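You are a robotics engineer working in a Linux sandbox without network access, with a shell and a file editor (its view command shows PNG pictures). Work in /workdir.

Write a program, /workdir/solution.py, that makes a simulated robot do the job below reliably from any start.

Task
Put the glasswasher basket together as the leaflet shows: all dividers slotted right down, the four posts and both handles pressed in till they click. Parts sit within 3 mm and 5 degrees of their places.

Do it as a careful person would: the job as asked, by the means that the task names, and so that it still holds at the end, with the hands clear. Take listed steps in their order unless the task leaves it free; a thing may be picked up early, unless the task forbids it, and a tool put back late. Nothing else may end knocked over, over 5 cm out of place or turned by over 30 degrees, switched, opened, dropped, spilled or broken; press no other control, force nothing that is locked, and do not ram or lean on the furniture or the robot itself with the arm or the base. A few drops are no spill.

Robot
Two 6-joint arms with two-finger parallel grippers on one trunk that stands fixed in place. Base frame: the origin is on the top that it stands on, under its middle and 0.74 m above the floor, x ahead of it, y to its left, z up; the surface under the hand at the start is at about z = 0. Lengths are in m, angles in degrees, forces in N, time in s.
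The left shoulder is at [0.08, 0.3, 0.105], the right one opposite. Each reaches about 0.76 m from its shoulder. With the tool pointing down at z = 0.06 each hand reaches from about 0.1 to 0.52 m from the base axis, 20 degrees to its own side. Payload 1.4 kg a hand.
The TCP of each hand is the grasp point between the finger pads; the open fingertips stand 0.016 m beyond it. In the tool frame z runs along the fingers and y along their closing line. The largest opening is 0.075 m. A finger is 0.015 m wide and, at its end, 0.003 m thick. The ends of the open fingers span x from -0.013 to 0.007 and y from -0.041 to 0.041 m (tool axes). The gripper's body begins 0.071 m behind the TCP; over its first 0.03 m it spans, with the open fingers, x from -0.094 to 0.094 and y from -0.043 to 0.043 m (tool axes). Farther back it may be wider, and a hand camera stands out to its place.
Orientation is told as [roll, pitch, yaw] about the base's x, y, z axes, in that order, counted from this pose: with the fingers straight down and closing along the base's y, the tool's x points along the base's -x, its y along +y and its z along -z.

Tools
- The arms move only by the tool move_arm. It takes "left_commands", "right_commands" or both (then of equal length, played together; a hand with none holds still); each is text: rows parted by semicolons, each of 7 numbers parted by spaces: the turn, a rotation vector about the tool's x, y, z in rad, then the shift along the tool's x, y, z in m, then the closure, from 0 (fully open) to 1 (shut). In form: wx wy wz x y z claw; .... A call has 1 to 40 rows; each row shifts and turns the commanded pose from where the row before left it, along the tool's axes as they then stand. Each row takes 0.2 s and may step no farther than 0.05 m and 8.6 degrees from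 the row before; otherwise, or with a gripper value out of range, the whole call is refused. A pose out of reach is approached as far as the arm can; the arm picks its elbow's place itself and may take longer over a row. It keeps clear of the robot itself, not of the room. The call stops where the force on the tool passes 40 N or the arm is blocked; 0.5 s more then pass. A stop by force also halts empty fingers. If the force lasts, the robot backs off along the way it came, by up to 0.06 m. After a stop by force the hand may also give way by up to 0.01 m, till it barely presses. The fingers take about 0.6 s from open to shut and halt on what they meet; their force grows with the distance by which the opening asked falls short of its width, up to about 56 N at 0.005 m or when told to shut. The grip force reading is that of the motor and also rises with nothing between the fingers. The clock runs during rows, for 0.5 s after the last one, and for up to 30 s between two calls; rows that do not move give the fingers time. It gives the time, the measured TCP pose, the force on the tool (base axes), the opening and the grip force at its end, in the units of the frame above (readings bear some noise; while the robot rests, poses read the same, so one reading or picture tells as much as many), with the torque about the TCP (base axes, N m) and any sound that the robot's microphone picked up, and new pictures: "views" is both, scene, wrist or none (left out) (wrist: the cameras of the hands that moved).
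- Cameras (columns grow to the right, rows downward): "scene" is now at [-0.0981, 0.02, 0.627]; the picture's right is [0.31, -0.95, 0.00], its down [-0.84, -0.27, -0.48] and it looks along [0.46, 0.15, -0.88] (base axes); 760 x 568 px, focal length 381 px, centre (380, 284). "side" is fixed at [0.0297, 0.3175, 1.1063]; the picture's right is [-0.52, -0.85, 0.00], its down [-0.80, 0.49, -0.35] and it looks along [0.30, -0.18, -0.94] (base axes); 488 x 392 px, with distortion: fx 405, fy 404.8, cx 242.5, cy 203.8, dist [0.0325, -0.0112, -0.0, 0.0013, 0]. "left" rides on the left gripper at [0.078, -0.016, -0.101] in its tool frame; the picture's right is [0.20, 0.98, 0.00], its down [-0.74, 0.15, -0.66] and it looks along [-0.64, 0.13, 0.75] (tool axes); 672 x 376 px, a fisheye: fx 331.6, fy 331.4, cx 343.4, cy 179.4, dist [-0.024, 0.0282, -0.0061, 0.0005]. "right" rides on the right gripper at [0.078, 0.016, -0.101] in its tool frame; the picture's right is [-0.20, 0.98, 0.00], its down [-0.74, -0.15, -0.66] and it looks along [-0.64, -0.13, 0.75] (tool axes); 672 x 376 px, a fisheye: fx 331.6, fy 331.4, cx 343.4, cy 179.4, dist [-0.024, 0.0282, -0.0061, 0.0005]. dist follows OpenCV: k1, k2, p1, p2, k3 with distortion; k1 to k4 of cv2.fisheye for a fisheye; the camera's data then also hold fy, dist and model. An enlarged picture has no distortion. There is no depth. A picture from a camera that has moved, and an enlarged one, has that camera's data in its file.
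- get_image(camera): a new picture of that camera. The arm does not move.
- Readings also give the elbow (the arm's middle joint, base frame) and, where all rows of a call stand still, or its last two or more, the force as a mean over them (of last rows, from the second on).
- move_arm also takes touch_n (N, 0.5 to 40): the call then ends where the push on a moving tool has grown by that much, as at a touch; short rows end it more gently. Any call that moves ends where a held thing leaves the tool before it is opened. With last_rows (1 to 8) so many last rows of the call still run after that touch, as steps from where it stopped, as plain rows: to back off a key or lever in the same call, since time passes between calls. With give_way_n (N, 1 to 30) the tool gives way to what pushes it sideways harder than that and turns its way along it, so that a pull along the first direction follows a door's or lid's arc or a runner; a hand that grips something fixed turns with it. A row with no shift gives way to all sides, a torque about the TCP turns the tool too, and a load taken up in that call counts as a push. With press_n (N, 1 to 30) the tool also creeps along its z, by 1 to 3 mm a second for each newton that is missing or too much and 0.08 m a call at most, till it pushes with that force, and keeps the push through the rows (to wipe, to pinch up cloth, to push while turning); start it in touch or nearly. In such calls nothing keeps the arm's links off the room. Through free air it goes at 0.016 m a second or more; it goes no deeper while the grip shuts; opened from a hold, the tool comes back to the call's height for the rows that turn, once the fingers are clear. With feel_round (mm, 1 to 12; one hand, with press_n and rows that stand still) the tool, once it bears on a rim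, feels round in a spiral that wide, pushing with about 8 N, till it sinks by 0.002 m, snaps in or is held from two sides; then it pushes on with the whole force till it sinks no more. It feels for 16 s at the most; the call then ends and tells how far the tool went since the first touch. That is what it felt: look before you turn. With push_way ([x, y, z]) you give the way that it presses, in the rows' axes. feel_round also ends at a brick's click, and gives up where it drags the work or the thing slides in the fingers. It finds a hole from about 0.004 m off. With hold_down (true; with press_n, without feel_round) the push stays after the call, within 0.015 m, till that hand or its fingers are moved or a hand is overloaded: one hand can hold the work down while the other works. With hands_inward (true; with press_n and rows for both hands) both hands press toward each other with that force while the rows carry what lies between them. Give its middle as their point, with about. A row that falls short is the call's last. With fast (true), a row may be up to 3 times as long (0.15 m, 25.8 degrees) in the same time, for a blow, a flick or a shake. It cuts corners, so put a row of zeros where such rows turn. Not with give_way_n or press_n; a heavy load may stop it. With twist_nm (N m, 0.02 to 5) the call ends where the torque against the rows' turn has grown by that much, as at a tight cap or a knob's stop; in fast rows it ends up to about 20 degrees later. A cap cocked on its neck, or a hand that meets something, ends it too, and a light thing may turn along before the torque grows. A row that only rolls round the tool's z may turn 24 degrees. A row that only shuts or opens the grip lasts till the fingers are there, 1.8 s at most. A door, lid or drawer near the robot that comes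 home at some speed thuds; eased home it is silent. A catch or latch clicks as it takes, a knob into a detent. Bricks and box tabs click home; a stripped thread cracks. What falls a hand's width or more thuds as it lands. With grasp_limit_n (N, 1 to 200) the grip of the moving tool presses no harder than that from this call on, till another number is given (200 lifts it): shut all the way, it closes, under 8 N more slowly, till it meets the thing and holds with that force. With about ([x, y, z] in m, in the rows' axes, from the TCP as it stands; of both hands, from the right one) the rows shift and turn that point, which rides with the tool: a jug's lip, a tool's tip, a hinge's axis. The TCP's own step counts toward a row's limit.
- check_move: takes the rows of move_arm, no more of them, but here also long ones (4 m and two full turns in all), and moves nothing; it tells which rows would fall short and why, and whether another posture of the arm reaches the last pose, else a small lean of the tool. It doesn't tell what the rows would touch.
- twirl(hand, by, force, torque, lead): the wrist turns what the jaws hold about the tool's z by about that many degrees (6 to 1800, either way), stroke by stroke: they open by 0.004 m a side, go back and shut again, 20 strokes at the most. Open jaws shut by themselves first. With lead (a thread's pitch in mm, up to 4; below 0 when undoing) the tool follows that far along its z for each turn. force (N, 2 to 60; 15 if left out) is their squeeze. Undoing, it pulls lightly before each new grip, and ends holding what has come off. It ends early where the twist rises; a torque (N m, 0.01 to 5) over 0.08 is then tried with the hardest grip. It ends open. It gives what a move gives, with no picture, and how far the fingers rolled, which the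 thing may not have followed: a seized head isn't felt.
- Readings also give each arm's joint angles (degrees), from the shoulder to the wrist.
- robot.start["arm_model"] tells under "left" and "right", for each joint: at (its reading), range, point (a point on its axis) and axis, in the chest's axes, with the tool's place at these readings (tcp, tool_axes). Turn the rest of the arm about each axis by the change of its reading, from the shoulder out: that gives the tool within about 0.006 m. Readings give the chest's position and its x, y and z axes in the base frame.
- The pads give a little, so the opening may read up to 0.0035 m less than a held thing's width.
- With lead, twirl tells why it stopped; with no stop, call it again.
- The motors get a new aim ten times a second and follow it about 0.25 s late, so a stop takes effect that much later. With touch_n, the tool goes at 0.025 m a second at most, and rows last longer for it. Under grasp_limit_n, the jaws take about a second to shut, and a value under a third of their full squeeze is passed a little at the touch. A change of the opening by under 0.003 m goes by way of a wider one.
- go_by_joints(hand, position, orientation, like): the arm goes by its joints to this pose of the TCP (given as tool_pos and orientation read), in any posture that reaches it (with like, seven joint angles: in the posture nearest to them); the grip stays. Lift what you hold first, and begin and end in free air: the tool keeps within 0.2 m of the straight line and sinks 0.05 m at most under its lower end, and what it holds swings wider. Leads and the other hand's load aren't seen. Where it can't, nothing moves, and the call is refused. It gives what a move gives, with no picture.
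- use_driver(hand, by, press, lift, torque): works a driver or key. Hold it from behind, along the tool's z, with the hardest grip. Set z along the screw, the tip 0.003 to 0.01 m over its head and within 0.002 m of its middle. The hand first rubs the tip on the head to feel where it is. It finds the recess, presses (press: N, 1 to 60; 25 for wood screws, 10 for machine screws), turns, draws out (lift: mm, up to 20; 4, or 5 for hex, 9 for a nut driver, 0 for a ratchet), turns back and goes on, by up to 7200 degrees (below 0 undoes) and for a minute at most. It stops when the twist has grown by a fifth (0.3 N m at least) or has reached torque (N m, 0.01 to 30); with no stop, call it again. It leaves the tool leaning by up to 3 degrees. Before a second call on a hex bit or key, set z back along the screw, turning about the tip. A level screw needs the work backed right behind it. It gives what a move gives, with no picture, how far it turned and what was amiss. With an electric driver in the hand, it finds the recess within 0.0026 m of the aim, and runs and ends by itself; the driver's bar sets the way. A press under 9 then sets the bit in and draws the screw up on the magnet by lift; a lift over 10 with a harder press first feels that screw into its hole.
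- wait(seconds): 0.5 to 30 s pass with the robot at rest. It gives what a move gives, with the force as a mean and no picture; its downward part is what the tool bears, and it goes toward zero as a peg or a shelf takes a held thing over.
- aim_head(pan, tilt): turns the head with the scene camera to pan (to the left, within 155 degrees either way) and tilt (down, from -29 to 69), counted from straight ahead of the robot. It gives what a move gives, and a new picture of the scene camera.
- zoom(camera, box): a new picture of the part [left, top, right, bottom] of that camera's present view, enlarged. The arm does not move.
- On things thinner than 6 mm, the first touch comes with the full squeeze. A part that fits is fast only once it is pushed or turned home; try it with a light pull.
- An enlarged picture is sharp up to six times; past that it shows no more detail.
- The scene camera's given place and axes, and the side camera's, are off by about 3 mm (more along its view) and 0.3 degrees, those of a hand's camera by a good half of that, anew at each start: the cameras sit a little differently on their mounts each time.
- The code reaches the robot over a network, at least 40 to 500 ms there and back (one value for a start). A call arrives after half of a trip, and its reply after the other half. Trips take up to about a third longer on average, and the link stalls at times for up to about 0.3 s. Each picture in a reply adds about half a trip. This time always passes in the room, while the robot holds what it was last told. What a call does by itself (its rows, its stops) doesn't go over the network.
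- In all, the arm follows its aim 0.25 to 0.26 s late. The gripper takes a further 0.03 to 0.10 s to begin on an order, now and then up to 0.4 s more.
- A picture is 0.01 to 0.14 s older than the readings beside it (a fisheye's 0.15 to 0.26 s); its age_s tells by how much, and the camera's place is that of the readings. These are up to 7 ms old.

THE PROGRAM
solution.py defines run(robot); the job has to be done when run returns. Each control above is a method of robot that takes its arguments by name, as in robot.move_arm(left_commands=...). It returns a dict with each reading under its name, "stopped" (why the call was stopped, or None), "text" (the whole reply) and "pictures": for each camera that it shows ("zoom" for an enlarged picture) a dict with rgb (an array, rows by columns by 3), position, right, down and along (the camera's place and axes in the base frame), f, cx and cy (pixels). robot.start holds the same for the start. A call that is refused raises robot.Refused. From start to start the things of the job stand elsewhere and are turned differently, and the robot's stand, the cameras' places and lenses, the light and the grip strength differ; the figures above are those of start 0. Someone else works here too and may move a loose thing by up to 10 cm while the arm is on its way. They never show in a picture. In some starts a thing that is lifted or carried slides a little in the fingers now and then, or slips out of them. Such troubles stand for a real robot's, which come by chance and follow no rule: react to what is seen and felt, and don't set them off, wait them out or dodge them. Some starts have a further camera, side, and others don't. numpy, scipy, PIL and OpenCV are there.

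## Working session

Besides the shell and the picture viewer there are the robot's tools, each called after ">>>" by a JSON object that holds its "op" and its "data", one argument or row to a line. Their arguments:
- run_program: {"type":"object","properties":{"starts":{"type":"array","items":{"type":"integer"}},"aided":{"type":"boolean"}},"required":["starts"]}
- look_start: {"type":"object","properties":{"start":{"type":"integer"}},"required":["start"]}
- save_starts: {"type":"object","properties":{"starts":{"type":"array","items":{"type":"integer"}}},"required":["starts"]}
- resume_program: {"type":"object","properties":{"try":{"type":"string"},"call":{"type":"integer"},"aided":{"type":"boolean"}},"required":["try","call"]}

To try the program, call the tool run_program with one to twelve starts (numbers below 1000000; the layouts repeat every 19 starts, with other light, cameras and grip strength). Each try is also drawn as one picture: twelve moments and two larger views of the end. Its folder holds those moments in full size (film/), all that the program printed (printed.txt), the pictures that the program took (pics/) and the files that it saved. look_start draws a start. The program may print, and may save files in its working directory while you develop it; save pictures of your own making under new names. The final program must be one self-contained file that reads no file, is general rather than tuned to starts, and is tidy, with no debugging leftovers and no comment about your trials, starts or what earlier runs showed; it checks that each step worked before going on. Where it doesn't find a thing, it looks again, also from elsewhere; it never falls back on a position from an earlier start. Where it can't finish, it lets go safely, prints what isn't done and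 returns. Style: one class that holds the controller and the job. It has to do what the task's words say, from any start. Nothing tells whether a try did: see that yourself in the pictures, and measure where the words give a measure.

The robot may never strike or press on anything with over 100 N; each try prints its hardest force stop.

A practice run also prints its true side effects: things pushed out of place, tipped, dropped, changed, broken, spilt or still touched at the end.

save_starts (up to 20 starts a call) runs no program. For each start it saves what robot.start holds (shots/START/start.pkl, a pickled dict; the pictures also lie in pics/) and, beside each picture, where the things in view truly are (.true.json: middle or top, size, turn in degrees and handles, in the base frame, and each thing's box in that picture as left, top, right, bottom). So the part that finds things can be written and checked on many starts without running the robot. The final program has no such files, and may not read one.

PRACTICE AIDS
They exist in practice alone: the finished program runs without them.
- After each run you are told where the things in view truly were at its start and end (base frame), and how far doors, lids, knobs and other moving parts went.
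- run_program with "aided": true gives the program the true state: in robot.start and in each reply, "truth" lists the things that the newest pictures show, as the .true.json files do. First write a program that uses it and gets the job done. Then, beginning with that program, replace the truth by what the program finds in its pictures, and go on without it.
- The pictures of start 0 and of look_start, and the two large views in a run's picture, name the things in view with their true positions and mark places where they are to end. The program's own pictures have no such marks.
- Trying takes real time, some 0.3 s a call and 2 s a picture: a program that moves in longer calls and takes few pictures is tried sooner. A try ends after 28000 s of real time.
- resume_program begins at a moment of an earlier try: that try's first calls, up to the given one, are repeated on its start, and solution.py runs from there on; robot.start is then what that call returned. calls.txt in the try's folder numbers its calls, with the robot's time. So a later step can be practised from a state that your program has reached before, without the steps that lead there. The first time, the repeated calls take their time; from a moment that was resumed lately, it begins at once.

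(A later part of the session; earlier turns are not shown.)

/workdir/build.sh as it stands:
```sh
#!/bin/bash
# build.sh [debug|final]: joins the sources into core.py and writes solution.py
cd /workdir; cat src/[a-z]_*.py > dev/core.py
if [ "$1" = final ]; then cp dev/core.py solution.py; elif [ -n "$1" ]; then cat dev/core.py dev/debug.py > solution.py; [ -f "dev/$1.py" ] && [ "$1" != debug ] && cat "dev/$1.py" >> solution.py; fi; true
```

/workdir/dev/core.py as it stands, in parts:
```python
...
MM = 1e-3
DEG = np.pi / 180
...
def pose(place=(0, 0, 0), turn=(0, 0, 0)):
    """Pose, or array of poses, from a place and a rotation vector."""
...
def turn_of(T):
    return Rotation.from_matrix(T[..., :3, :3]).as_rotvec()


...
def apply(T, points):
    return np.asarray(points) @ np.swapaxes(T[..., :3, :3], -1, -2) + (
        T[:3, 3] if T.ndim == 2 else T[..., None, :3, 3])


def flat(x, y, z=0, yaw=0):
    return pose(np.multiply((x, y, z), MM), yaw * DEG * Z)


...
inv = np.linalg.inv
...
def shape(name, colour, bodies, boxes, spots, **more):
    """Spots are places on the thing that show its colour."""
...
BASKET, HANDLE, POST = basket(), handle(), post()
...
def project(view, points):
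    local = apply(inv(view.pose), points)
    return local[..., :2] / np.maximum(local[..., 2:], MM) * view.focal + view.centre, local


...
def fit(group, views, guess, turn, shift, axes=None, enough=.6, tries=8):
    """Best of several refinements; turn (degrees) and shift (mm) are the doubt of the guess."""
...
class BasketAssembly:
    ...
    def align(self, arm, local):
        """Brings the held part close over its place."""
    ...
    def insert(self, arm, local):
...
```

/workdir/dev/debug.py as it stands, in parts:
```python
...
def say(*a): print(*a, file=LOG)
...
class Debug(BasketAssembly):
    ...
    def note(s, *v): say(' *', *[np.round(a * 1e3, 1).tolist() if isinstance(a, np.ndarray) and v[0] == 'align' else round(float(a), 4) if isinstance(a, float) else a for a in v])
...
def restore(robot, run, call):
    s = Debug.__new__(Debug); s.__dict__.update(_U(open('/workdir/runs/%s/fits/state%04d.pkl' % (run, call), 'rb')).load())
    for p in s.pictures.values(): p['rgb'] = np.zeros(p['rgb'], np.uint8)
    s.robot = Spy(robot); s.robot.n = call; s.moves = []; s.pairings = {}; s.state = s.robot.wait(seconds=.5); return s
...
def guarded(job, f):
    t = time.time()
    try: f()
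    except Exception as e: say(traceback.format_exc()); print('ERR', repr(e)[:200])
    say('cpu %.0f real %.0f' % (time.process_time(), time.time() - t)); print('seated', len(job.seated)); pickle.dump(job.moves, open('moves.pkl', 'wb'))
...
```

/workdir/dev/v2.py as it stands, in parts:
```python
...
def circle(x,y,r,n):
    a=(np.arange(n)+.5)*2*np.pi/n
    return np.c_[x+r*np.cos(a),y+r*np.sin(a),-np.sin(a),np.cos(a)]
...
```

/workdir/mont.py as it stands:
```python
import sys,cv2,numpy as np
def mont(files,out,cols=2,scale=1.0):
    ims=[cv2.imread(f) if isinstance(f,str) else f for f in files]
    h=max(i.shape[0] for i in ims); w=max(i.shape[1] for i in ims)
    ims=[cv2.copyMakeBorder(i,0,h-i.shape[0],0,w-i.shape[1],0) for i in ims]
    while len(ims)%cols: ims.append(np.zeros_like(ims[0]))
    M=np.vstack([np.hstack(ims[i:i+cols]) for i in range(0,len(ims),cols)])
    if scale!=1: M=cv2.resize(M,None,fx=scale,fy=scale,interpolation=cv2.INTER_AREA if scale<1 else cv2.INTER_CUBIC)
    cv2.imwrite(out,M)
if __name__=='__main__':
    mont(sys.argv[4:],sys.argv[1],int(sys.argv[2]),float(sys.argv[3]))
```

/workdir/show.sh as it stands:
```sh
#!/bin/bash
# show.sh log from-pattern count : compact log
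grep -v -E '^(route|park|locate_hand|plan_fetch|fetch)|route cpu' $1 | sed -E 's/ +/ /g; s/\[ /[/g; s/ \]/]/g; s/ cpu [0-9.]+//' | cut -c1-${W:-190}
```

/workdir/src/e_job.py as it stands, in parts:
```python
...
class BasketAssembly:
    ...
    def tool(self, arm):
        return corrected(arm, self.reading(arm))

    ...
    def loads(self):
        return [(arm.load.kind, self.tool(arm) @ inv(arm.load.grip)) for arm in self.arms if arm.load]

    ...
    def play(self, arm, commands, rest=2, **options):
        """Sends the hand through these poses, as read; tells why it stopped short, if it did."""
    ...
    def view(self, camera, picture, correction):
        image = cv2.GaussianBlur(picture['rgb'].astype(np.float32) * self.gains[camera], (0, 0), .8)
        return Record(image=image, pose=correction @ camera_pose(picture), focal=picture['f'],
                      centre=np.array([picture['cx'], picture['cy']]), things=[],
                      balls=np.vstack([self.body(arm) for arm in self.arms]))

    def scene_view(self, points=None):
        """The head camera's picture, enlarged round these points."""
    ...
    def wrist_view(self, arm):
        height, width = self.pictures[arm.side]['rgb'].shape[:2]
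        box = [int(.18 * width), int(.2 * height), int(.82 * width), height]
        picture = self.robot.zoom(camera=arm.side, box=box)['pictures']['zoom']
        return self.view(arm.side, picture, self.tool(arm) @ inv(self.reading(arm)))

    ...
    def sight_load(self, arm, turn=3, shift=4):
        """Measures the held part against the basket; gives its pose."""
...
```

View /workdir/start0/pics/000_scene.png

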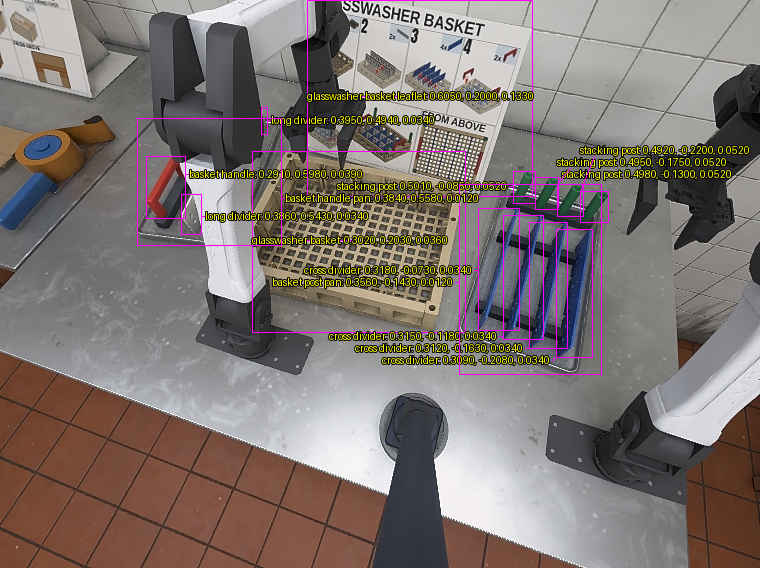

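```bash
cd /workdir && ls runs/010_start3/fits/state*; sed -n '1,6p;255,262p' runs/010_start3/calls.txt | cut -c1-200; ls runs/010_start3/pics | tail -5; cat runs/010_start3/printed.txt | tail; python3 - <<'E'
import json,glob
for f in sorted(glob.glob('shots/3/pics/*scene*.true.json')):
    print(open(f).read()[:2500])
E
```

```text
runs/010_start3/fits/state0019.pkl
runs/010_start3/fits/state0032.pkl
runs/010_start3/fits/state0054.pkl
runs/010_start3/fits/state0067.pkl
runs/010_start3/fits/state0086.pkl
runs/010_start3/fits/state0101.pkl
runs/010_start3/fits/state0120.pkl
runs/010_start3/fits/state0133.pkl
runs/010_start3/fits/state0155.pkl
runs/010_start3/fits/state0168.pkl
runs/010_start3/fits/state0187.pkl
runs/010_start3/fits/state0200.pkl
runs/010_start3/fits/state0225.pkl
runs/010_start3/fits/state0238.pkl
runs/010_start3/fits/state0260.pkl
runs/010_start3/fits/state0276.pkl
1 5.9 s move_arm
2 11.2 s move_arm
3 12.5 s aim_head
4 12.9 s zoom
5 13.5 s zoom
6 15.0 s aim_head
255 475.1 s zoom
256 478.7 s move_arm
257 479.0 s zoom
258 479.6 s zoom
259 482.0 s move_arm
260 483.9 s move_arm
261 484.2 s zoom
262 484.8 s zoom
326_zoom.png
328_zoom.json
328_zoom.png
329_zoom.json
329_zoom.png
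ERR RuntimeError('the handle does not enter')
seated 6
{"time_s": 0.0, "things": [{"name": "glasswasher basket", "centre": [0.283, -0.006, 0.036], "size": [0.37, 0.285, 0.072], "yaw": 171.0, "tilt": 0, "foot_top_z": [0.0, 0.072], "box": [289, 205, 472, 404]}, {"name": "long divider", "centre": [0.355, 0.334, 0.034], "size": [0.334, 0.004, 0.06], "yaw": -3.0, "tilt": 0, "foot_top_z": [0.004, 0.064], "box": [196, 196, 256, 337]}, {"name": "long divider", "centre": [0.352, 0.284, 0.034], "size": [0.334, 0.004, 0.06], "yaw": -3.0, "tilt": 0, "foot_top_z": [0.004, 0.064], "box": [223, 197, 277, 339]}, {"name": "cross divider", "centre": [0.362, -0.273, 0.034], "size": [0.004, 0.246, 0.06], "yaw": -95.0, "tilt": 0, "foot_top_z": [0.004, 0.064], "box": [509, 213, 533, 322]}, {"name": "cross divider", "centre": [0.358, -0.318, 0.034], "size": [0.004, 0.246, 0.06], "yaw": -95.0, "tilt": 0, "foot_top_z": [0.004, 0.064], "box": [529, 214, 558, 324]}, {"name": "cross divider", "centre": [0.354, -0.363, 0.034], "size": [0.004, 0.246, 0.06], "yaw": -95.0, "tilt": 0, "foot_top_z": [0.004, 0.064], "box": [549, 216, 583, 326]}, {"name": "cross divider", "centre": [0.351, -0.408, 0.034], "size": [0.004, 0.246, 0.06], "yaw": -95.0, "tilt": 0, "foot_top_z": [0.004, 0.064], "box": [569, 218, 609, 329]}, {"name": "stacking post", "centre": [0.544, -0.288, 0.052], "size": [0.02, 0.02, 0.092], "yaw": -95.0, "tilt": 0, "foot_top_z": [0.006, 0.098], "box": [506, 180, 524, 210]}, {"name": "stacking post", "centre": [0.54, -0.333, 0.052], "size": [0.02, 0.02, 0.092], "yaw": -95.0, "tilt": 0, "foot_top_z": [0.006, 0.098], "box": [525, 182, 544, 211]}, {"name": "stacking post", "centre": [0.537, -0.378, 0.052], "size": [0.02, 0.02, 0.092], "yaw": -95.0, "tilt": 0, "foot_top_z": [0.006, 0.098], "box":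 [544, 183, 565, 212]}, {"name": "stacking post", "centre": [0.533, -0.422, 0.052], "size": [0.02, 0.02, 0.092], "yaw": -95.0, "tilt": 0, "foot_top_z": [0.006, 0.098], "box": [563, 185, 586, 214]}, {"name": "basket handle", "centre": [0.273, 0.408, 0.039], "size": [0.014, 0.126, 0.066], "yaw": -93.0, "tilt": 0, "foot_top_z": [0.006, 0.072], "box": [175, 256, 200, 287]}, {"name": "basket handle", "centre": [0.443, 0.4, 0.039], "size": [0.014, 0.126, 0.066], "yaw": -93.0, "tilt": 0, "foot_top_z": [0.006, 0.072], "box": [193, 212, 226, 254]}, {"name": "basket handle pan", "centre": [0.355, 0.349, 0.012], "size": [0.2, 0.37, 0.024], "yaw": -93.0, "tilt": 0, "foot_top_z": [0.0, 0.024], "box": [180, 204, 291, 350]}, {"name": "basket post pan", "centr
```

```bash
cd /workdir && python3 mont.py /tmp/m.png 2 0.8 runs/010_start3/fits/154_0.jpg runs/010_start3/fits/154_1.jpg
```

```text
(no output)
```

View /tmp/m.png

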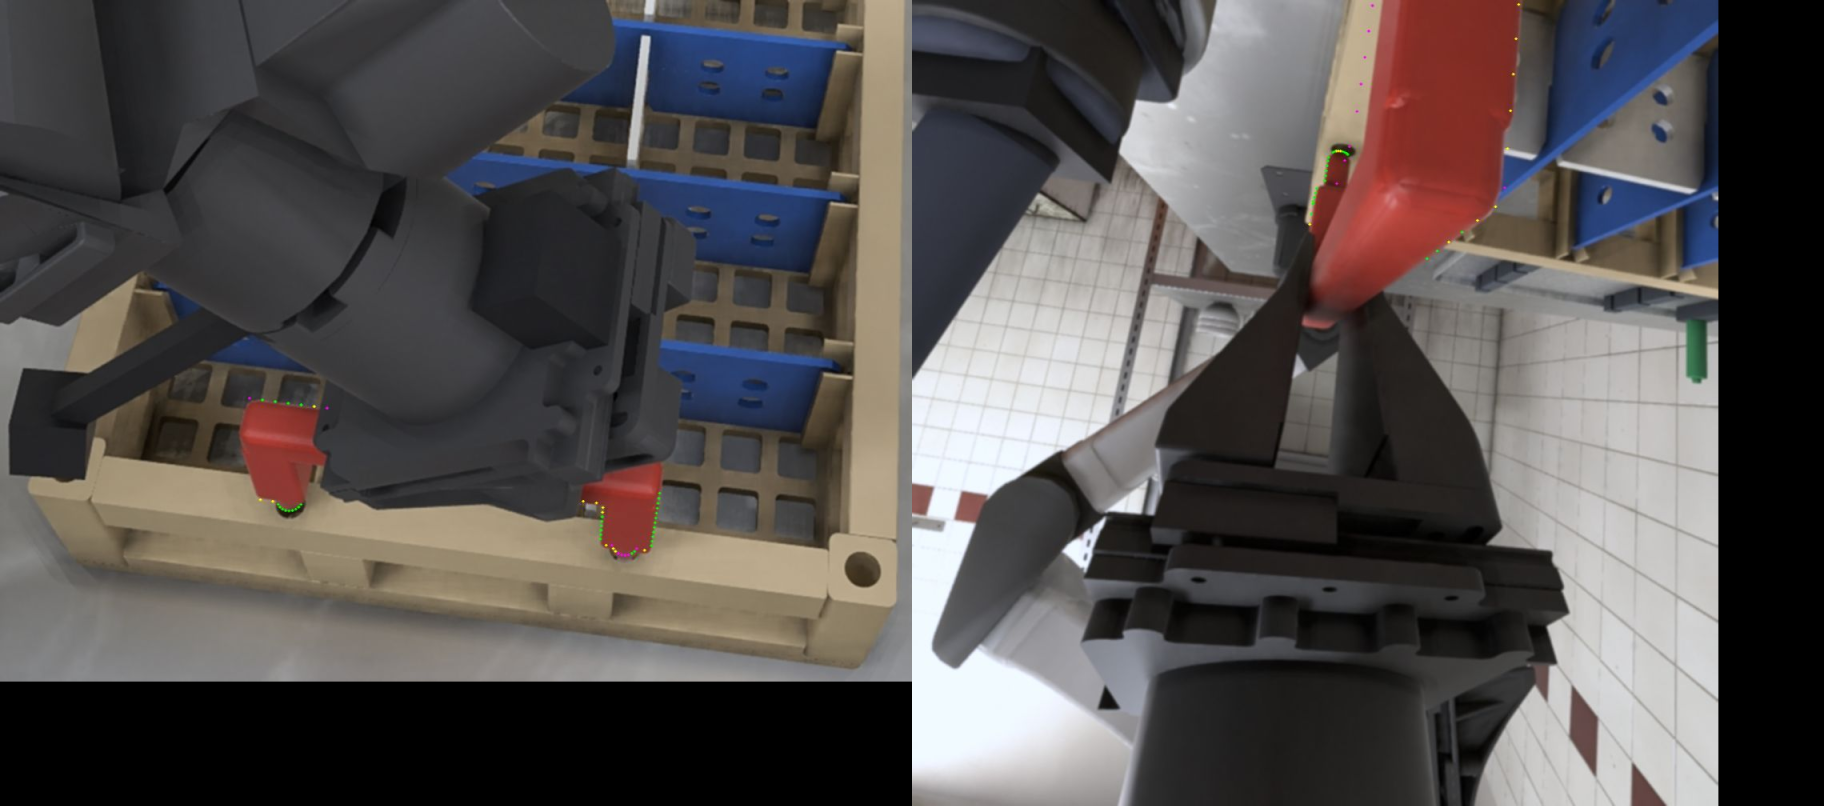

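```bash
cd /workdir && python3 - <<'E'
import re
s=open('src/e_job.py').read()
s=s.replace("box = [int(.18 * width), int(.2 * height), int(.82 * width), height]","box = [int(.22 * width), 0, int(.78 * width), int(.7 * height)]")
open('src/e_job.py','w').write(s)
E
cat >> dev/debug.py <<'E'
def shot(name, view): cv2.imwrite(name + '.jpg', np.uint8(np.clip(view.image[:, :, ::-1], 0, 255)), [1, 90])
E
cat > dev/exp1.py <<'E'
def run(robot):
    job = restore(robot, '010_start3', 276)
    def f():
        s = job; arm = s.arms[0]; local = flat(176, 0, 56, 90)
        T = inv(s.basket) @ s.loads()[0][1]
        local = min(local @ HANDLE.turns, key=lambda L: np.abs(L - T).max())
        s.align(arm, local)
        def look(n):
            seen = inv(s.basket @ local) @ s.sight_load(arm, 1, 2)
            ends = np.array(HANDLE.pins); s.note('align', n, apply(seen, ends) - ends)
            shot('s%d' % n, s.scene_view(apply(s.basket @ local, [(-.07, 0, .02), (.07, 0, .02)])))
            shot('w%d' % n, s.wrist_view(arm))
        look(0)
        down = (-Z @ s.tool(arm)[:3, :3]).tolist()
        for n, force in enumerate((4, 10, 18, 28)):
            s.play(arm, [], rest=12, press_n=force, push_way=down, hold_down=True)
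            say(s.state['text']); look(n + 1)
    guarded(job, f)
E
./build.sh exp1
```

```text
(no output)
```

>>> {"op": "resume_program", "data": {
  "try": "010_start3",
  "call": 276
}}

```text
start 3: the program ran to its end; ended at 558 s after 39 calls; force stops 0; side effects: gr handle0 is still touched; picture: runs/011_start3/film.png
truly, at the start (base frame, m): glasswasher basket middle [0.283, -0.006, 0.036], turned 171.0 degrees; long divider middle [0.355, 0.334, 0.034], turned -3.0 degrees; long divider middle [0.352, 0.284, 0.034], turned -3.0 degrees; cross divider middle [0.362, -0.273, 0.034], turned -95.0 degrees; cross divider middle [0.358, -0.318, 0.034], turned -95.0 degrees; cross divider middle [0.354, -0.363, 0.034], turned -95.0 degrees; cross divider middle [0.351, -0.408, 0.034], turned -95.0 degrees; stacking post middle [0.544, -0.288, 0.052], turned -95.0 degrees; stacking post middle [0.54, -0.333, 0.052], turned -95.0 degrees; stacking post middle [0.537, -0.378, 0.052], turned -95.0 degrees; stacking post middle [0.533, -0.422, 0.052], turned -95.0 degrees; basket handle middle [0.273, 0.408, 0.039], turned -93.0 degrees; basket handle middle [0.443, 0.4, 0.039], turned -93.0 degrees; basket handle pan middle [0.355, 0.349, 0.012], turned -93.0 degrees; basket post pan middle [0.399, -0.344, 0.012], turned -95.0 degrees; glasswasher basket leaflet middle [0.616, 0.002, 0.133], turned -92.0 degrees
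truly, at the end (base frame, m): glasswasher basket middle [0.287, -0.05, 0.036], turned 174.0 degrees; long divider middle [0.291, -0.008, 0.036], turned -6.0 degrees; long divider middle [0.283, -0.093, 0.036], turned -6.0 degrees; cross divider middle [0.388, -0.061, 0.036], turned -6.0 degrees; cross divider middle [0.321, -0.054, 0.036], turned -6.0 degrees; cross divider middle [0.186, -0.039, 0.036], turned -6.0 degrees; cross divider middle [0.254, -0.047, 0.036], turned -6.0 degrees; stacking post middle [0.544, -0.288, 0.052], turned -94.0 degrees; stacking post middle [0.54, -0.333, 0.052], turned -94.0 degrees; stacking post middle [0.537, -0.378, 0.052], turned -94.0 degrees; stacking post middle [0.533, -0.423, 0.052], turned -94.0 degrees; basket handle middle [0.111, -0.032, 0.089], turned 174.0 degrees; basket handle middle [0.443, 0.399, 0.039], turned -93.0 degrees; basket post pan middle [0.399, -0.344, 0.012], turned -94.0 degrees
ERR RuntimeError('the basket is not where it was')
seated 6
```

```bash
cd /workdir && W=400 ./show.sh runs/011_start3/log.txt | grep -v -E '^ fit|^ hand|^(left|right|chest|head)' | tail -50; ls runs/011_start3
```

```text
align #277 left [176. 0. 56.]
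 #280 l t=514 n=10 p [116. 7.5 133.5] lag [-0.34 -1.28 -2.76] [0.02 0.07 0.05] F [0.1, -0.1, 0.0] w 0.0129 q [72. -16. 121. 42. 73. -20.] 
 * align 0 [[-1.0, 0.2, 8.0], [-1.0, -0.6, 8.9]] 0.5344
 #283 l t=518 n=10 p [116.1 6. 129.1] lag [-0.12 -1.2 -3.72] [0.2 0.06 0.22] F [-0.1, 0.1, 0.6] w 0.0129 q [72. -16. 121. 41. 73. -19.] 
 * align 1 [[-0.6, -1.1, 5.2], [-0.6, -1.2, 4.3]] 0.6466
 #286 l t=523 n=11 p [116.3 6.1 126.9] lag [0.61 -1.59 -3.61] [0.23 -0.18 0.12] F [-1.2, 0.9, 2.2] w 0.0129 q [72. -16. 122. 40. 73. -19.] 
 * align 2 [[-0.2, 0.7, 1.1], [-0.2, 1.2, 1.8]] 0.8859
 #289 l t=528 n=11 p [115.5 5.9 127.8] lag [-0.45 -1.64 -3.11] [0.06 -0.36 0.09] F [-1.0, -0.3, 0.9] w 0.0129 q [73. -16. 122. 40. 74. -19.] 
 * align 3 [[-0.8, -0.6, 4.2], [-0.8, -0.1, 3.2]] 0.4988
 #292 l t=533 n=11 p [115.8 4.9 127.5] lag [-0.41 -1.01 -3.32] [-0.08 -0.06 -0.24] F [0.3, 0.3, 1.5] w 0.0129 q [73. -16. 122. 40. 74. -19.] 
 * align 4 [[0.6, -0.0, 3.5], [0.6, 0.3, 3.4]] 0.3536
 * align 0 [[0.5, -0.0, 19.2], [0.5, 0.3, 19.0]]
 #299 l t=540 n=0 p [115.3 5.3 109.1] lag [0.09 -1.41 15.08] [0.02 -0.07 -0.14] F [0.6, 0.6, 7.0] w 0.0129 q [73. -16. 126. 35. 74. -19.] {'press_n': 4, 'push_way': [0.6232405228623598, 0.0033608194399891464, 0.7820229891473421], 'hold_down': True} 
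time_s: 539.7
 * align 1 [[0.5, 3.0, -1.4], [0.5, 2.6, -0.9]]
 #304 l t=546 n=0 p [114.9 4.2 108.1] lag [0.49 -0.31 16.08] [0.84 -0. -0.36] F [0.9, 3.2, 12.5] w 0.0129 q [73. -16. 127. 34. 74. -19.] {'press_n': 10, 'push_way': [0.6232405228623598, 0.0033608194399891464, 0.7820229891473421], 'hold_down': True} ['heard: snap']
time_s: 545.7
heard: snap
 * align 2 [[1.8, 3.3, -5.8], [1.8, 3.4, -4.4]]
 #309 l t=552 n=0 p [115.1 -1.9 105.3] lag [0.29 5.79 18.88] [3.57 0.17 -0.74] F [-0.4, 7.5, 17.0] w 0.0129 q [73. -17. 130. 29. 74. -18.] {'press_n': 18, 'push_way': [0.6232405228623598, 0.0033608194399891464, 0.7820229891473421], 'hold_down': True} 
time_s: 551.7
 * align 3 [[7.8, 4.0, -5.3], [7.7, 4.2, -1.4]]
 #314 l t=558 n=0 p [121.2 -47.4 97.1] lag [-5.81 51.29 27.08] [16.61 0.54 -1.48] F [-1.6, 7.9, 21.5] w 0.0131 q [73. -14. 138. 5. 72. -15.] {'press_n': 28, 'push_way': [0.6232405228623598, 0.0033608194399891464, 0.7820229891473421], 'hold_down': True} 
time_s: 557.6
Traceback (most recent call last):
 File "solution.py", line 1261, in guarded
 try: f()
 ~^^
 File "solution.py", line 1283, in f
 say(s.state['text']); look(n + 1)
 ~~~~^^^^^^^
 File "solution.py", line 1275, in look
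 seen = inv(s.basket @ local) @ s.sight_load(arm, 1, 2)
 ~~~~~~~~~~~~^^^^^^^^^^^
 File "solution.py", line 888, in sight_load
 raise RuntimeError('the basket is not where it was')
RuntimeError: the basket is not where it was

cpu 7 real 122
calls.txt
film
film.png
fits
log.txt
moves.pkl
pics
printed.txt
s0.jpg
s1.jpg
s2.jpg
s3.jpg
solution.py
w0.jpg
w1.jpg
w2.jpg
w3.jpg
```

```bash
cd /workdir
python3 mont.py /tmp/m.png 2 1 runs/011_start3/s0.jpg runs/011_start3/w0.jpg runs/011_start3/s2.jpg runs/011_start3/w2.jpg
```

```text
(no output)
```

View /tmp/m.png

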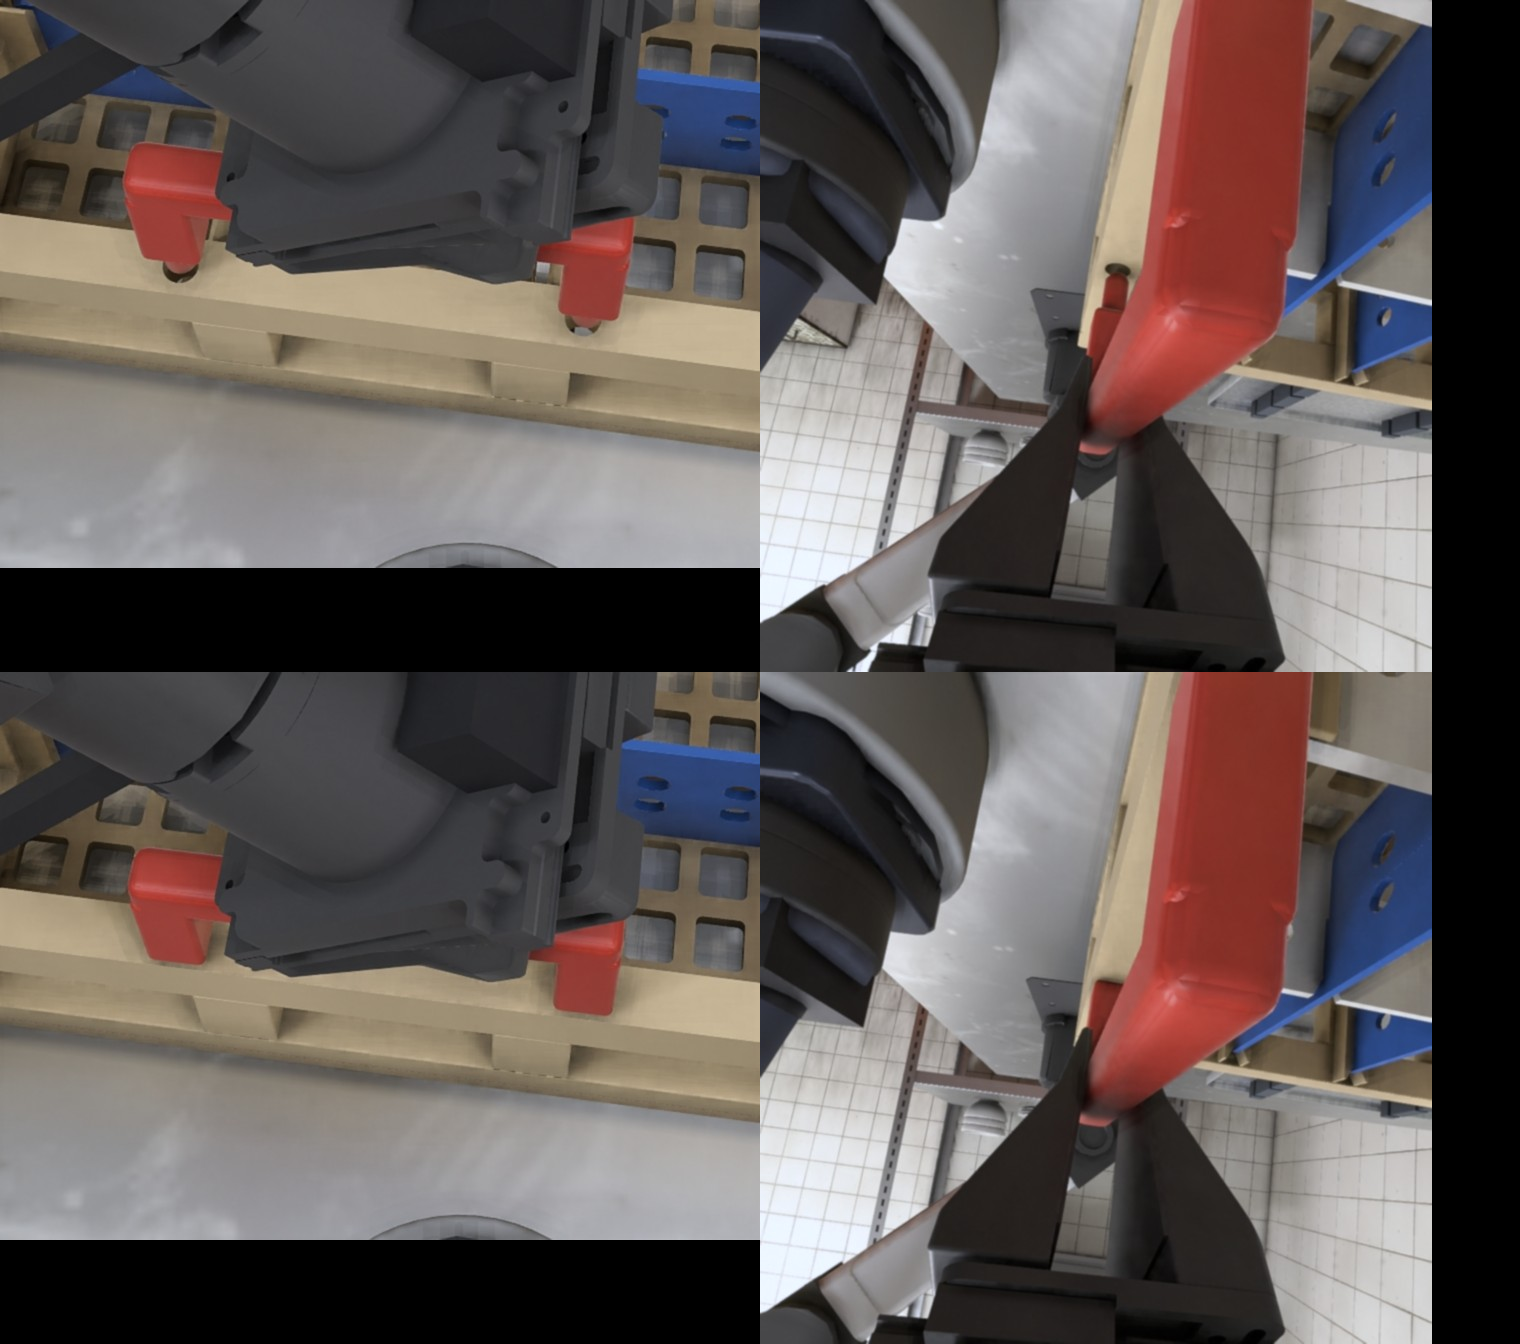

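```bash
cd /workdir && cat > dev/refit.py <<'E'
import sys, pickle, glob, json, os, functools
sys.path.insert(0, '/workdir/dev')
import core
from core import *
np.set_printoptions(precision=2, suppress=True, linewidth=200)
@functools.lru_cache(None)
def picmap(run):
    calls = [l.split() for l in open('/workdir/runs/%s/calls.txt' % run)]
    pics = sorted((f for f in glob.glob('/workdir/runs/%s/pics/*.png' % run) if not os.path.basename(f).startswith('000')), key=lambda f: int(os.path.basename(f).split('_')[0]))
    ns = [int(c[0]) for c in calls if c[-1] in ('zoom', 'aim_head', 'get_image')]
    return dict(zip(ns[::-1], pics[::-1]))
def kinds(): return {k.name: k for k in (core.BASKET, core.LONG, core.CROSS, core.HANDLE, core.POST)}
def load(run, n):
    d = Record(**pickle.load(open('/workdir/runs/%s/fits/%03d.pkl' % (run, n), 'rb'))); K = kinds()
    d.group = [(K[a], T) for a, T in d.group]; views = []
    for v in d.views:
        v = Record(**v); v.things = [(K[a], T) for a, T in v.things if a in K]
        rgb = cv2.imread(picmap(run)[v.call])[:, :, ::-1]
        v.image = cv2.GaussianBlur(rgb.astype(np.float32) * v.gain, (0, 0), .8); views.append(v)
    d.views = views; return d
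def listing(run):
    out = []
    for f in sorted(glob.glob('/workdir/runs/%s/fits/[0-9]*.pkl' % run)):
        d = pickle.load(open(f, 'rb')); out.append((int(os.path.basename(f)[:-4]), [a for a, _ in d['group']], d['quality'], len(d['views'])))
    return out
def overlay(view, m, T, scale=1.5):
    im = cv2.resize(np.uint8(np.clip(view.image[:, :, ::-1], 0, 255)), None, fx=scale, fy=scale, interpolation=cv2.INTER_CUBIC)
    for u, f, e in zip(project(view, apply(T, m.points))[0], m.found, m.error):
        if np.abs(u).max() < 5000:
            cv2.circle(im, tuple(int(a) for a in ((u + .5) * scale - .5) * 16), 18, (0, 255, 0) if f and abs(e) < 1 else (0, 255, 255) if f else (255, 0, 255), -1, cv2.LINE_AA, 4)
    return im
E
./build.sh; python3 - <<'E'
import sys; sys.path.insert(0,'/workdir/dev')
from refit import *
for run in ('010_start3','010_start1','010_start17'):
    print(run, [(n,''.join(a[0] for a in g),round(q,2),nv) for n,g,q,nv in listing(run) if g[0]!='basket' and (len(g)>1)])
d=load('010_start3',154)
r=fit(d.group,d.views,d.guess,d.turn,d.shift,d.axes,d.enough,d.tries); print(r.quality,d.quality)
E
ls runs/007_start17 runs/007_start17/pics | head -60 | tr '\n' ' '
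```

```text
010_start3 [(3, 'llhh', np.float64(0.16), 1), (4, 'llhh', np.float64(0.69), 1), (5, 'ccccpppp', np.float64(0.83), 1), (8, 'llhh', np.float64(0.68), 1), (9, 'llhh', np.float64(0.65), 1), (10, 'llhh', np.float64(0.5), 1), (25, 'lhh', np.float64(0.65), 1), (26, 'lhh', np.float64(0.66), 1), (27, 'lhh', np.float64(0.57), 1), (39, 'ccccpppp', np.float64(0.83), 1), (40, 'ccccpppp', np.float64(0.67), 1), (41, 'ccccpppp', np.float64(0.67), 1), (53, 'cccpppp', np.float64(0.83), 1), (54, 'cccpppp', np.float64(0.74), 1), (55, 'cccpppp', np.float64(0.71), 1), (70, 'ccpppp', np.float64(0.83), 1), (71, 'ccpppp', np.float64(0.73), 1), (72, 'ccpppp', np.float64(0.68), 1), (84, 'cpppp', np.float64(0.82), 1), (85, 'cpppp', np.float64(0.74), 1), (86, 'cpppp', np.float64(0.69), 1), (104, 'hh', np.float64(0.43), 1), (105, 'hh', np.float64(0.77), 1), (106, 'hh', np.float64(0.72), 1)]
010_start1 [(3, 'llhh', np.float64(0.19), 1), (4, 'llhh', np.float64(0.67), 1), (5, 'ccccpppp', np.float64(0.83), 1), (8, 'llhh', np.float64(0.66), 1), (9, 'llhh', np.float64(0.61), 1), (10, 'llhh', np.float64(0.6), 1), (22, 'lhh', np.float64(0.59), 1), (23, 'lhh', np.float64(0.59), 1), (24, 'lhh', np.float64(0.57), 1), (42, 'ccccpppp', np.float64(0.83), 1), (43, 'ccccpppp', np.float64(0.6), 1), (44, 'ccccpppp', np.float64(0.58), 1), (56, 'cccpppp', np.float64(0.84), 1), (57, 'cccpppp', np.float64(0.7), 1), (58, 'cccpppp', np.float64(0.68), 1), (70, 'ccpppp', np.float64(0.85), 1), (71, 'ccpppp', np.float64(0.71), 1), (72, 'ccpppp', np.float64(0.67), 1), (84, 'cpppp', np.float64(0.84), 1), (85, 'cpppp', np.float64(0.78), 1), (86, 'cpppp', np.float64(0.74), 1), (125, 'hh', np.float64(0.42), 1), (126, 'hh', np.float64(0.71), 1), (127, 'hh', np.float64(0.54), 1)]
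010_start17 [(3, 'llhh', np.float64(0.67), 1), (4, 'ccccpppp', np.float64(0.82), 1), (7, 'llhh', np.float64(0.68), 1), (8, 'llhh', np.float64(0.56), 1), (9, 'llhh', np.float64(0.59), 1), (24, 'lhh', np.float64(0.63), 1), (25, 'lhh', np.float64(0.67), 1), (26, 'lhh', np.float64(0.62), 1), (38, 'ccccpppp', np.float64(0.83), 1)]
0.574468085106383 0.574468085106383
runs/007_start17: calls.txt film film.png log.pkl pics printed.txt solution.py  runs/007_start17/pics: 000_left.json 000_left.png 000_right.json 000_right.png 000_scene.json 000_scene.png 000_side.json 000_side.png 004_scene.json 004_scene.png 006_zoom.json 006_zoom.png 010_zoom.json 010_zoom.png 012_left.json 012_left.png 014_zoom.json 014_zoom.png 015_zoom.json 015_zoom.png 016_zoom.json 016_zoom.png 017_zoom.json 017_zoom.png 018_zoom.json 018_zoom.png 019_right.json 019_right.png 020_zoom.json 020_zoom.png 030_zoom.json 030_zoom.png 033_zoom.json 033_zoom.png 036_right.json 036_right.png 037_zoom.json 037_zoom.png 038_zoom.json 038_zoom.png 039_zoom.json 039_zoom.png 040_zoom.json 040_zoom.png 042_zoom.json 042_zoom.png 043_left.json 043_left.png 044_zoom.json 044_zoom.png 
```

```bash
cd /workdir && python3 mont.py /tmp/m.png 2 0.8 runs/010_start3/fits/104_0.jpg runs/010_start3/fits/105_0.jpg runs/010_start3/fits/084_0.jpg runs/010_start3/fits/085_0.jpg
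```

```text
(no output)
```

View /tmp/m.png

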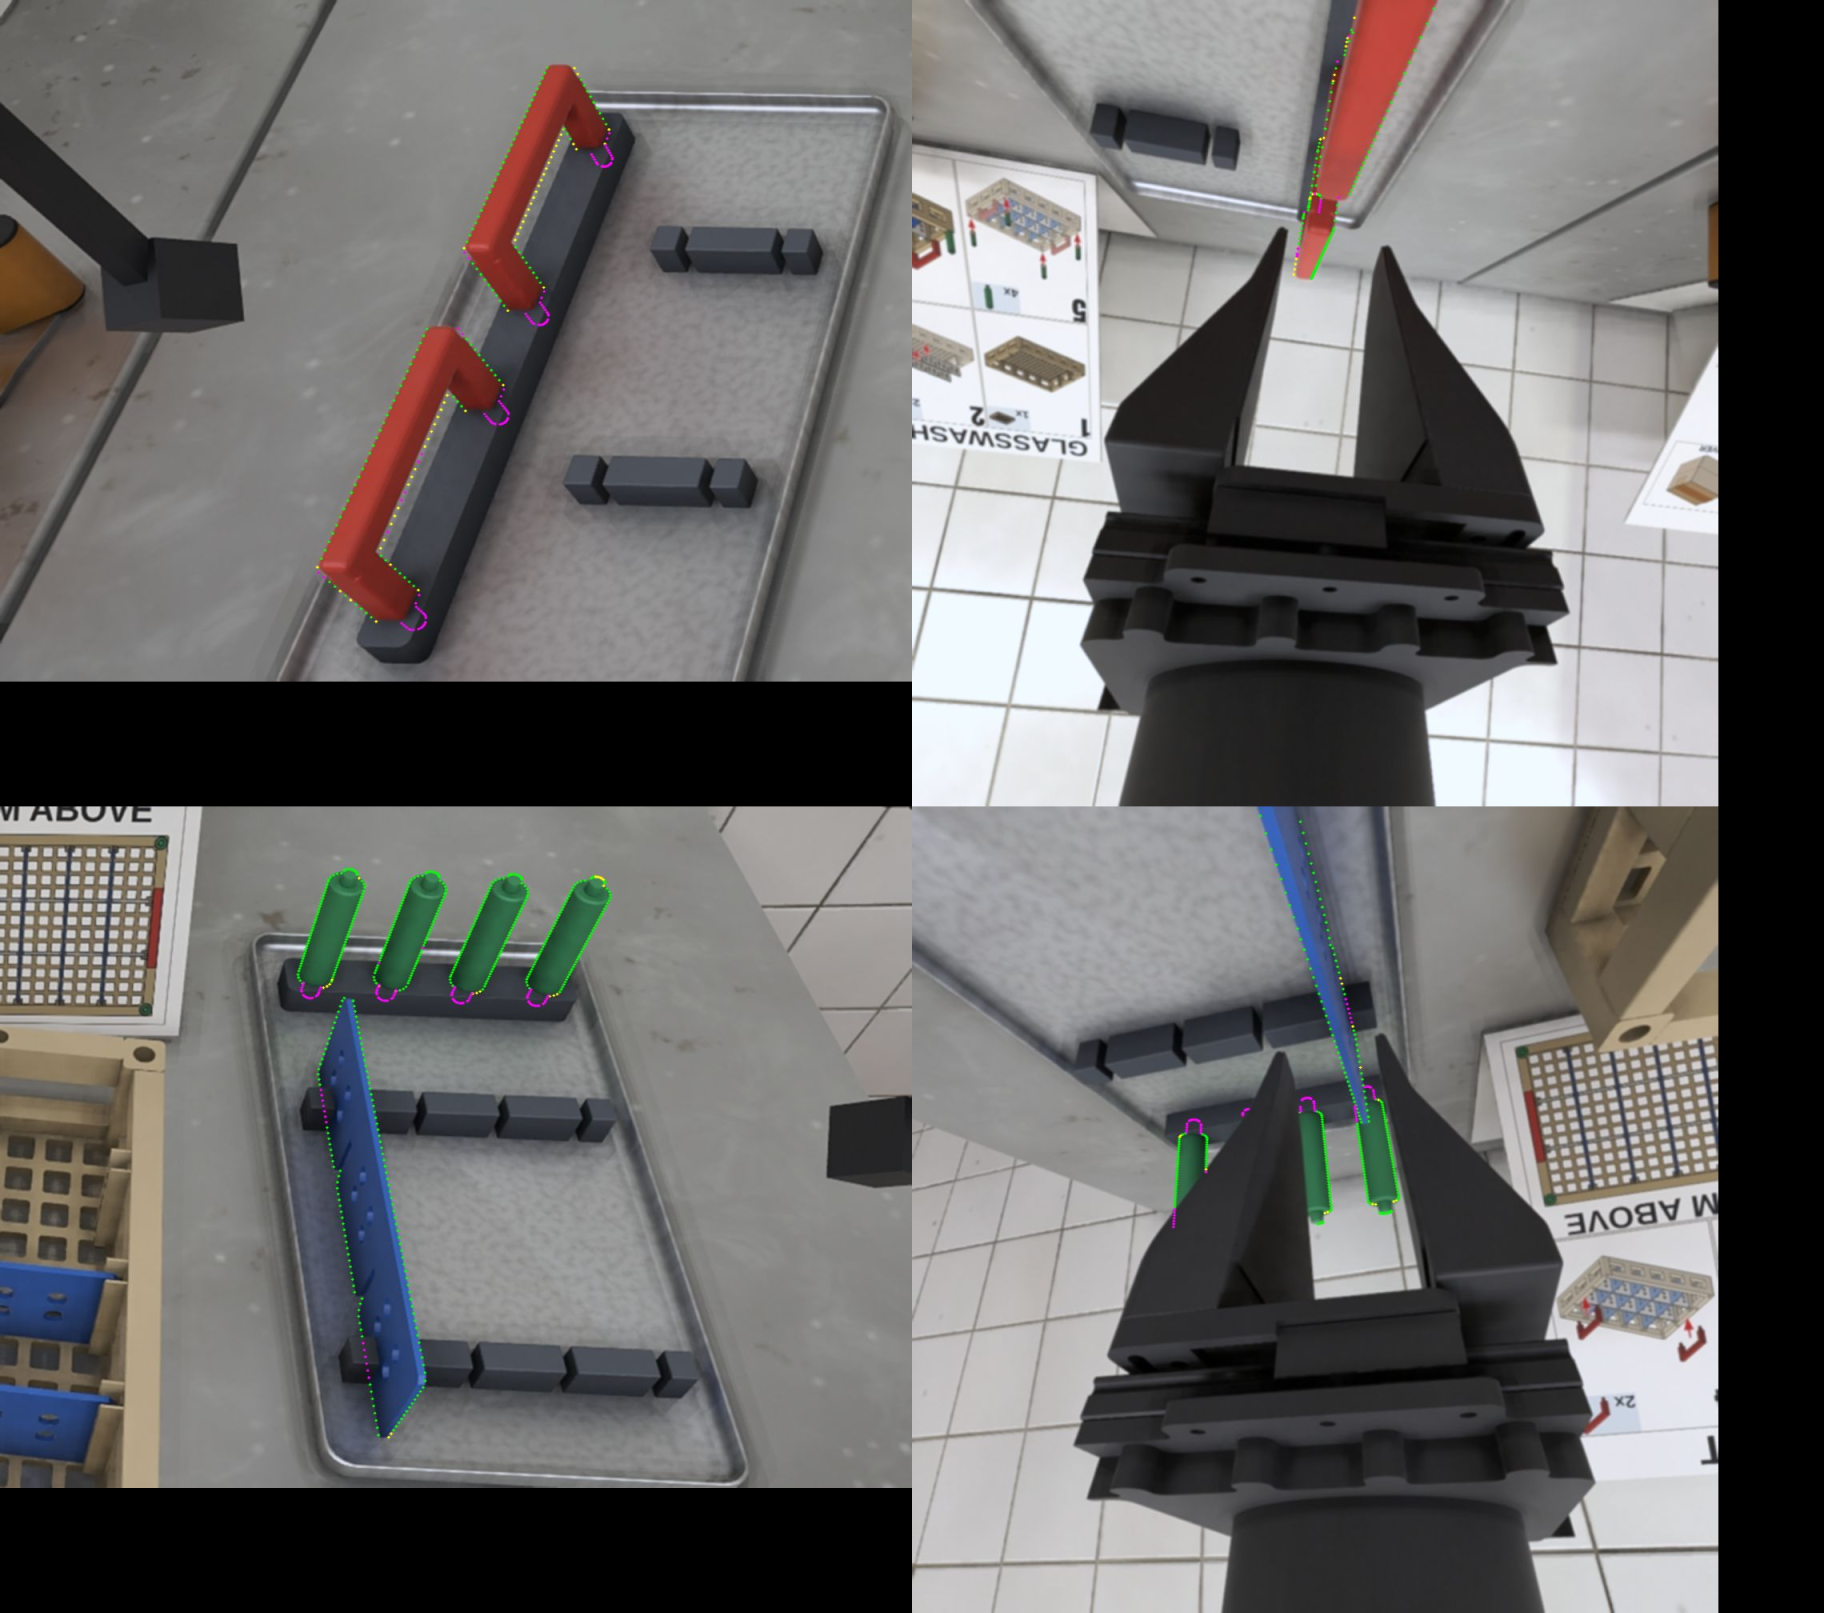

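```bash
cd /workdir && python3 - <<'E'
import sys; sys.path.insert(0,'/workdir/dev')
from refit import *
ims=[]
for run,n in (('010_start3',104),('010_start3',84)):
    d=load(run,n); v=d.views[0]; T=d.result
    print(T[:3,3]*1e3, turn_of(T)/DEG)
    s=4
    xs,ys=np.arange(-195,195,1/s),np.arange(110,-110,-1/s)
    P=np.stack(np.meshgrid(xs,ys,[22]),-1)[:,:,0]*MM
    im=cv2.remap(v.image,np.float32(project(v,apply(T,P.reshape(-1,3)))[0].reshape(P.shape[:2]+(2,))),None,cv2.INTER_CUBIC)
    im=np.uint8(np.clip(255*(im[:,:,::-1].clip(0)/200)**.7,0,255)).copy()
    for x in range(-180,181,20):
        cv2.line(im,((x+195)*s,0),((x+195)*s,880),(0,255,255) if x%100==0 else (200,200,120),1); cv2.putText(im,str(x),((x+195)*s,12),0,.45,(0,0,255))
    for y in range(-100,101,20):
        cv2.line(im,(0,(110-y)*s),(1560,(110-y)*s),(0,255,255) if y%100==0 else (200,200,120),1); cv2.putText(im,str(y),(0,(110-y)*s),0,.45,(0,0,255))
    ims.append(im); print(apply(inv(T),v.pose[:3,3]))
cv2.imwrite('/tmp/m.png',np.vstack(ims))
E
```

```text
[356.63 347.19  -3.22] [-0.08  0.29 -2.46]
[-0.43 -0.37  0.63]
[ 403.52 -344.77   -3.21] [-0.4  -0.15 -4.48]
[-0.51  0.3   0.64]
```

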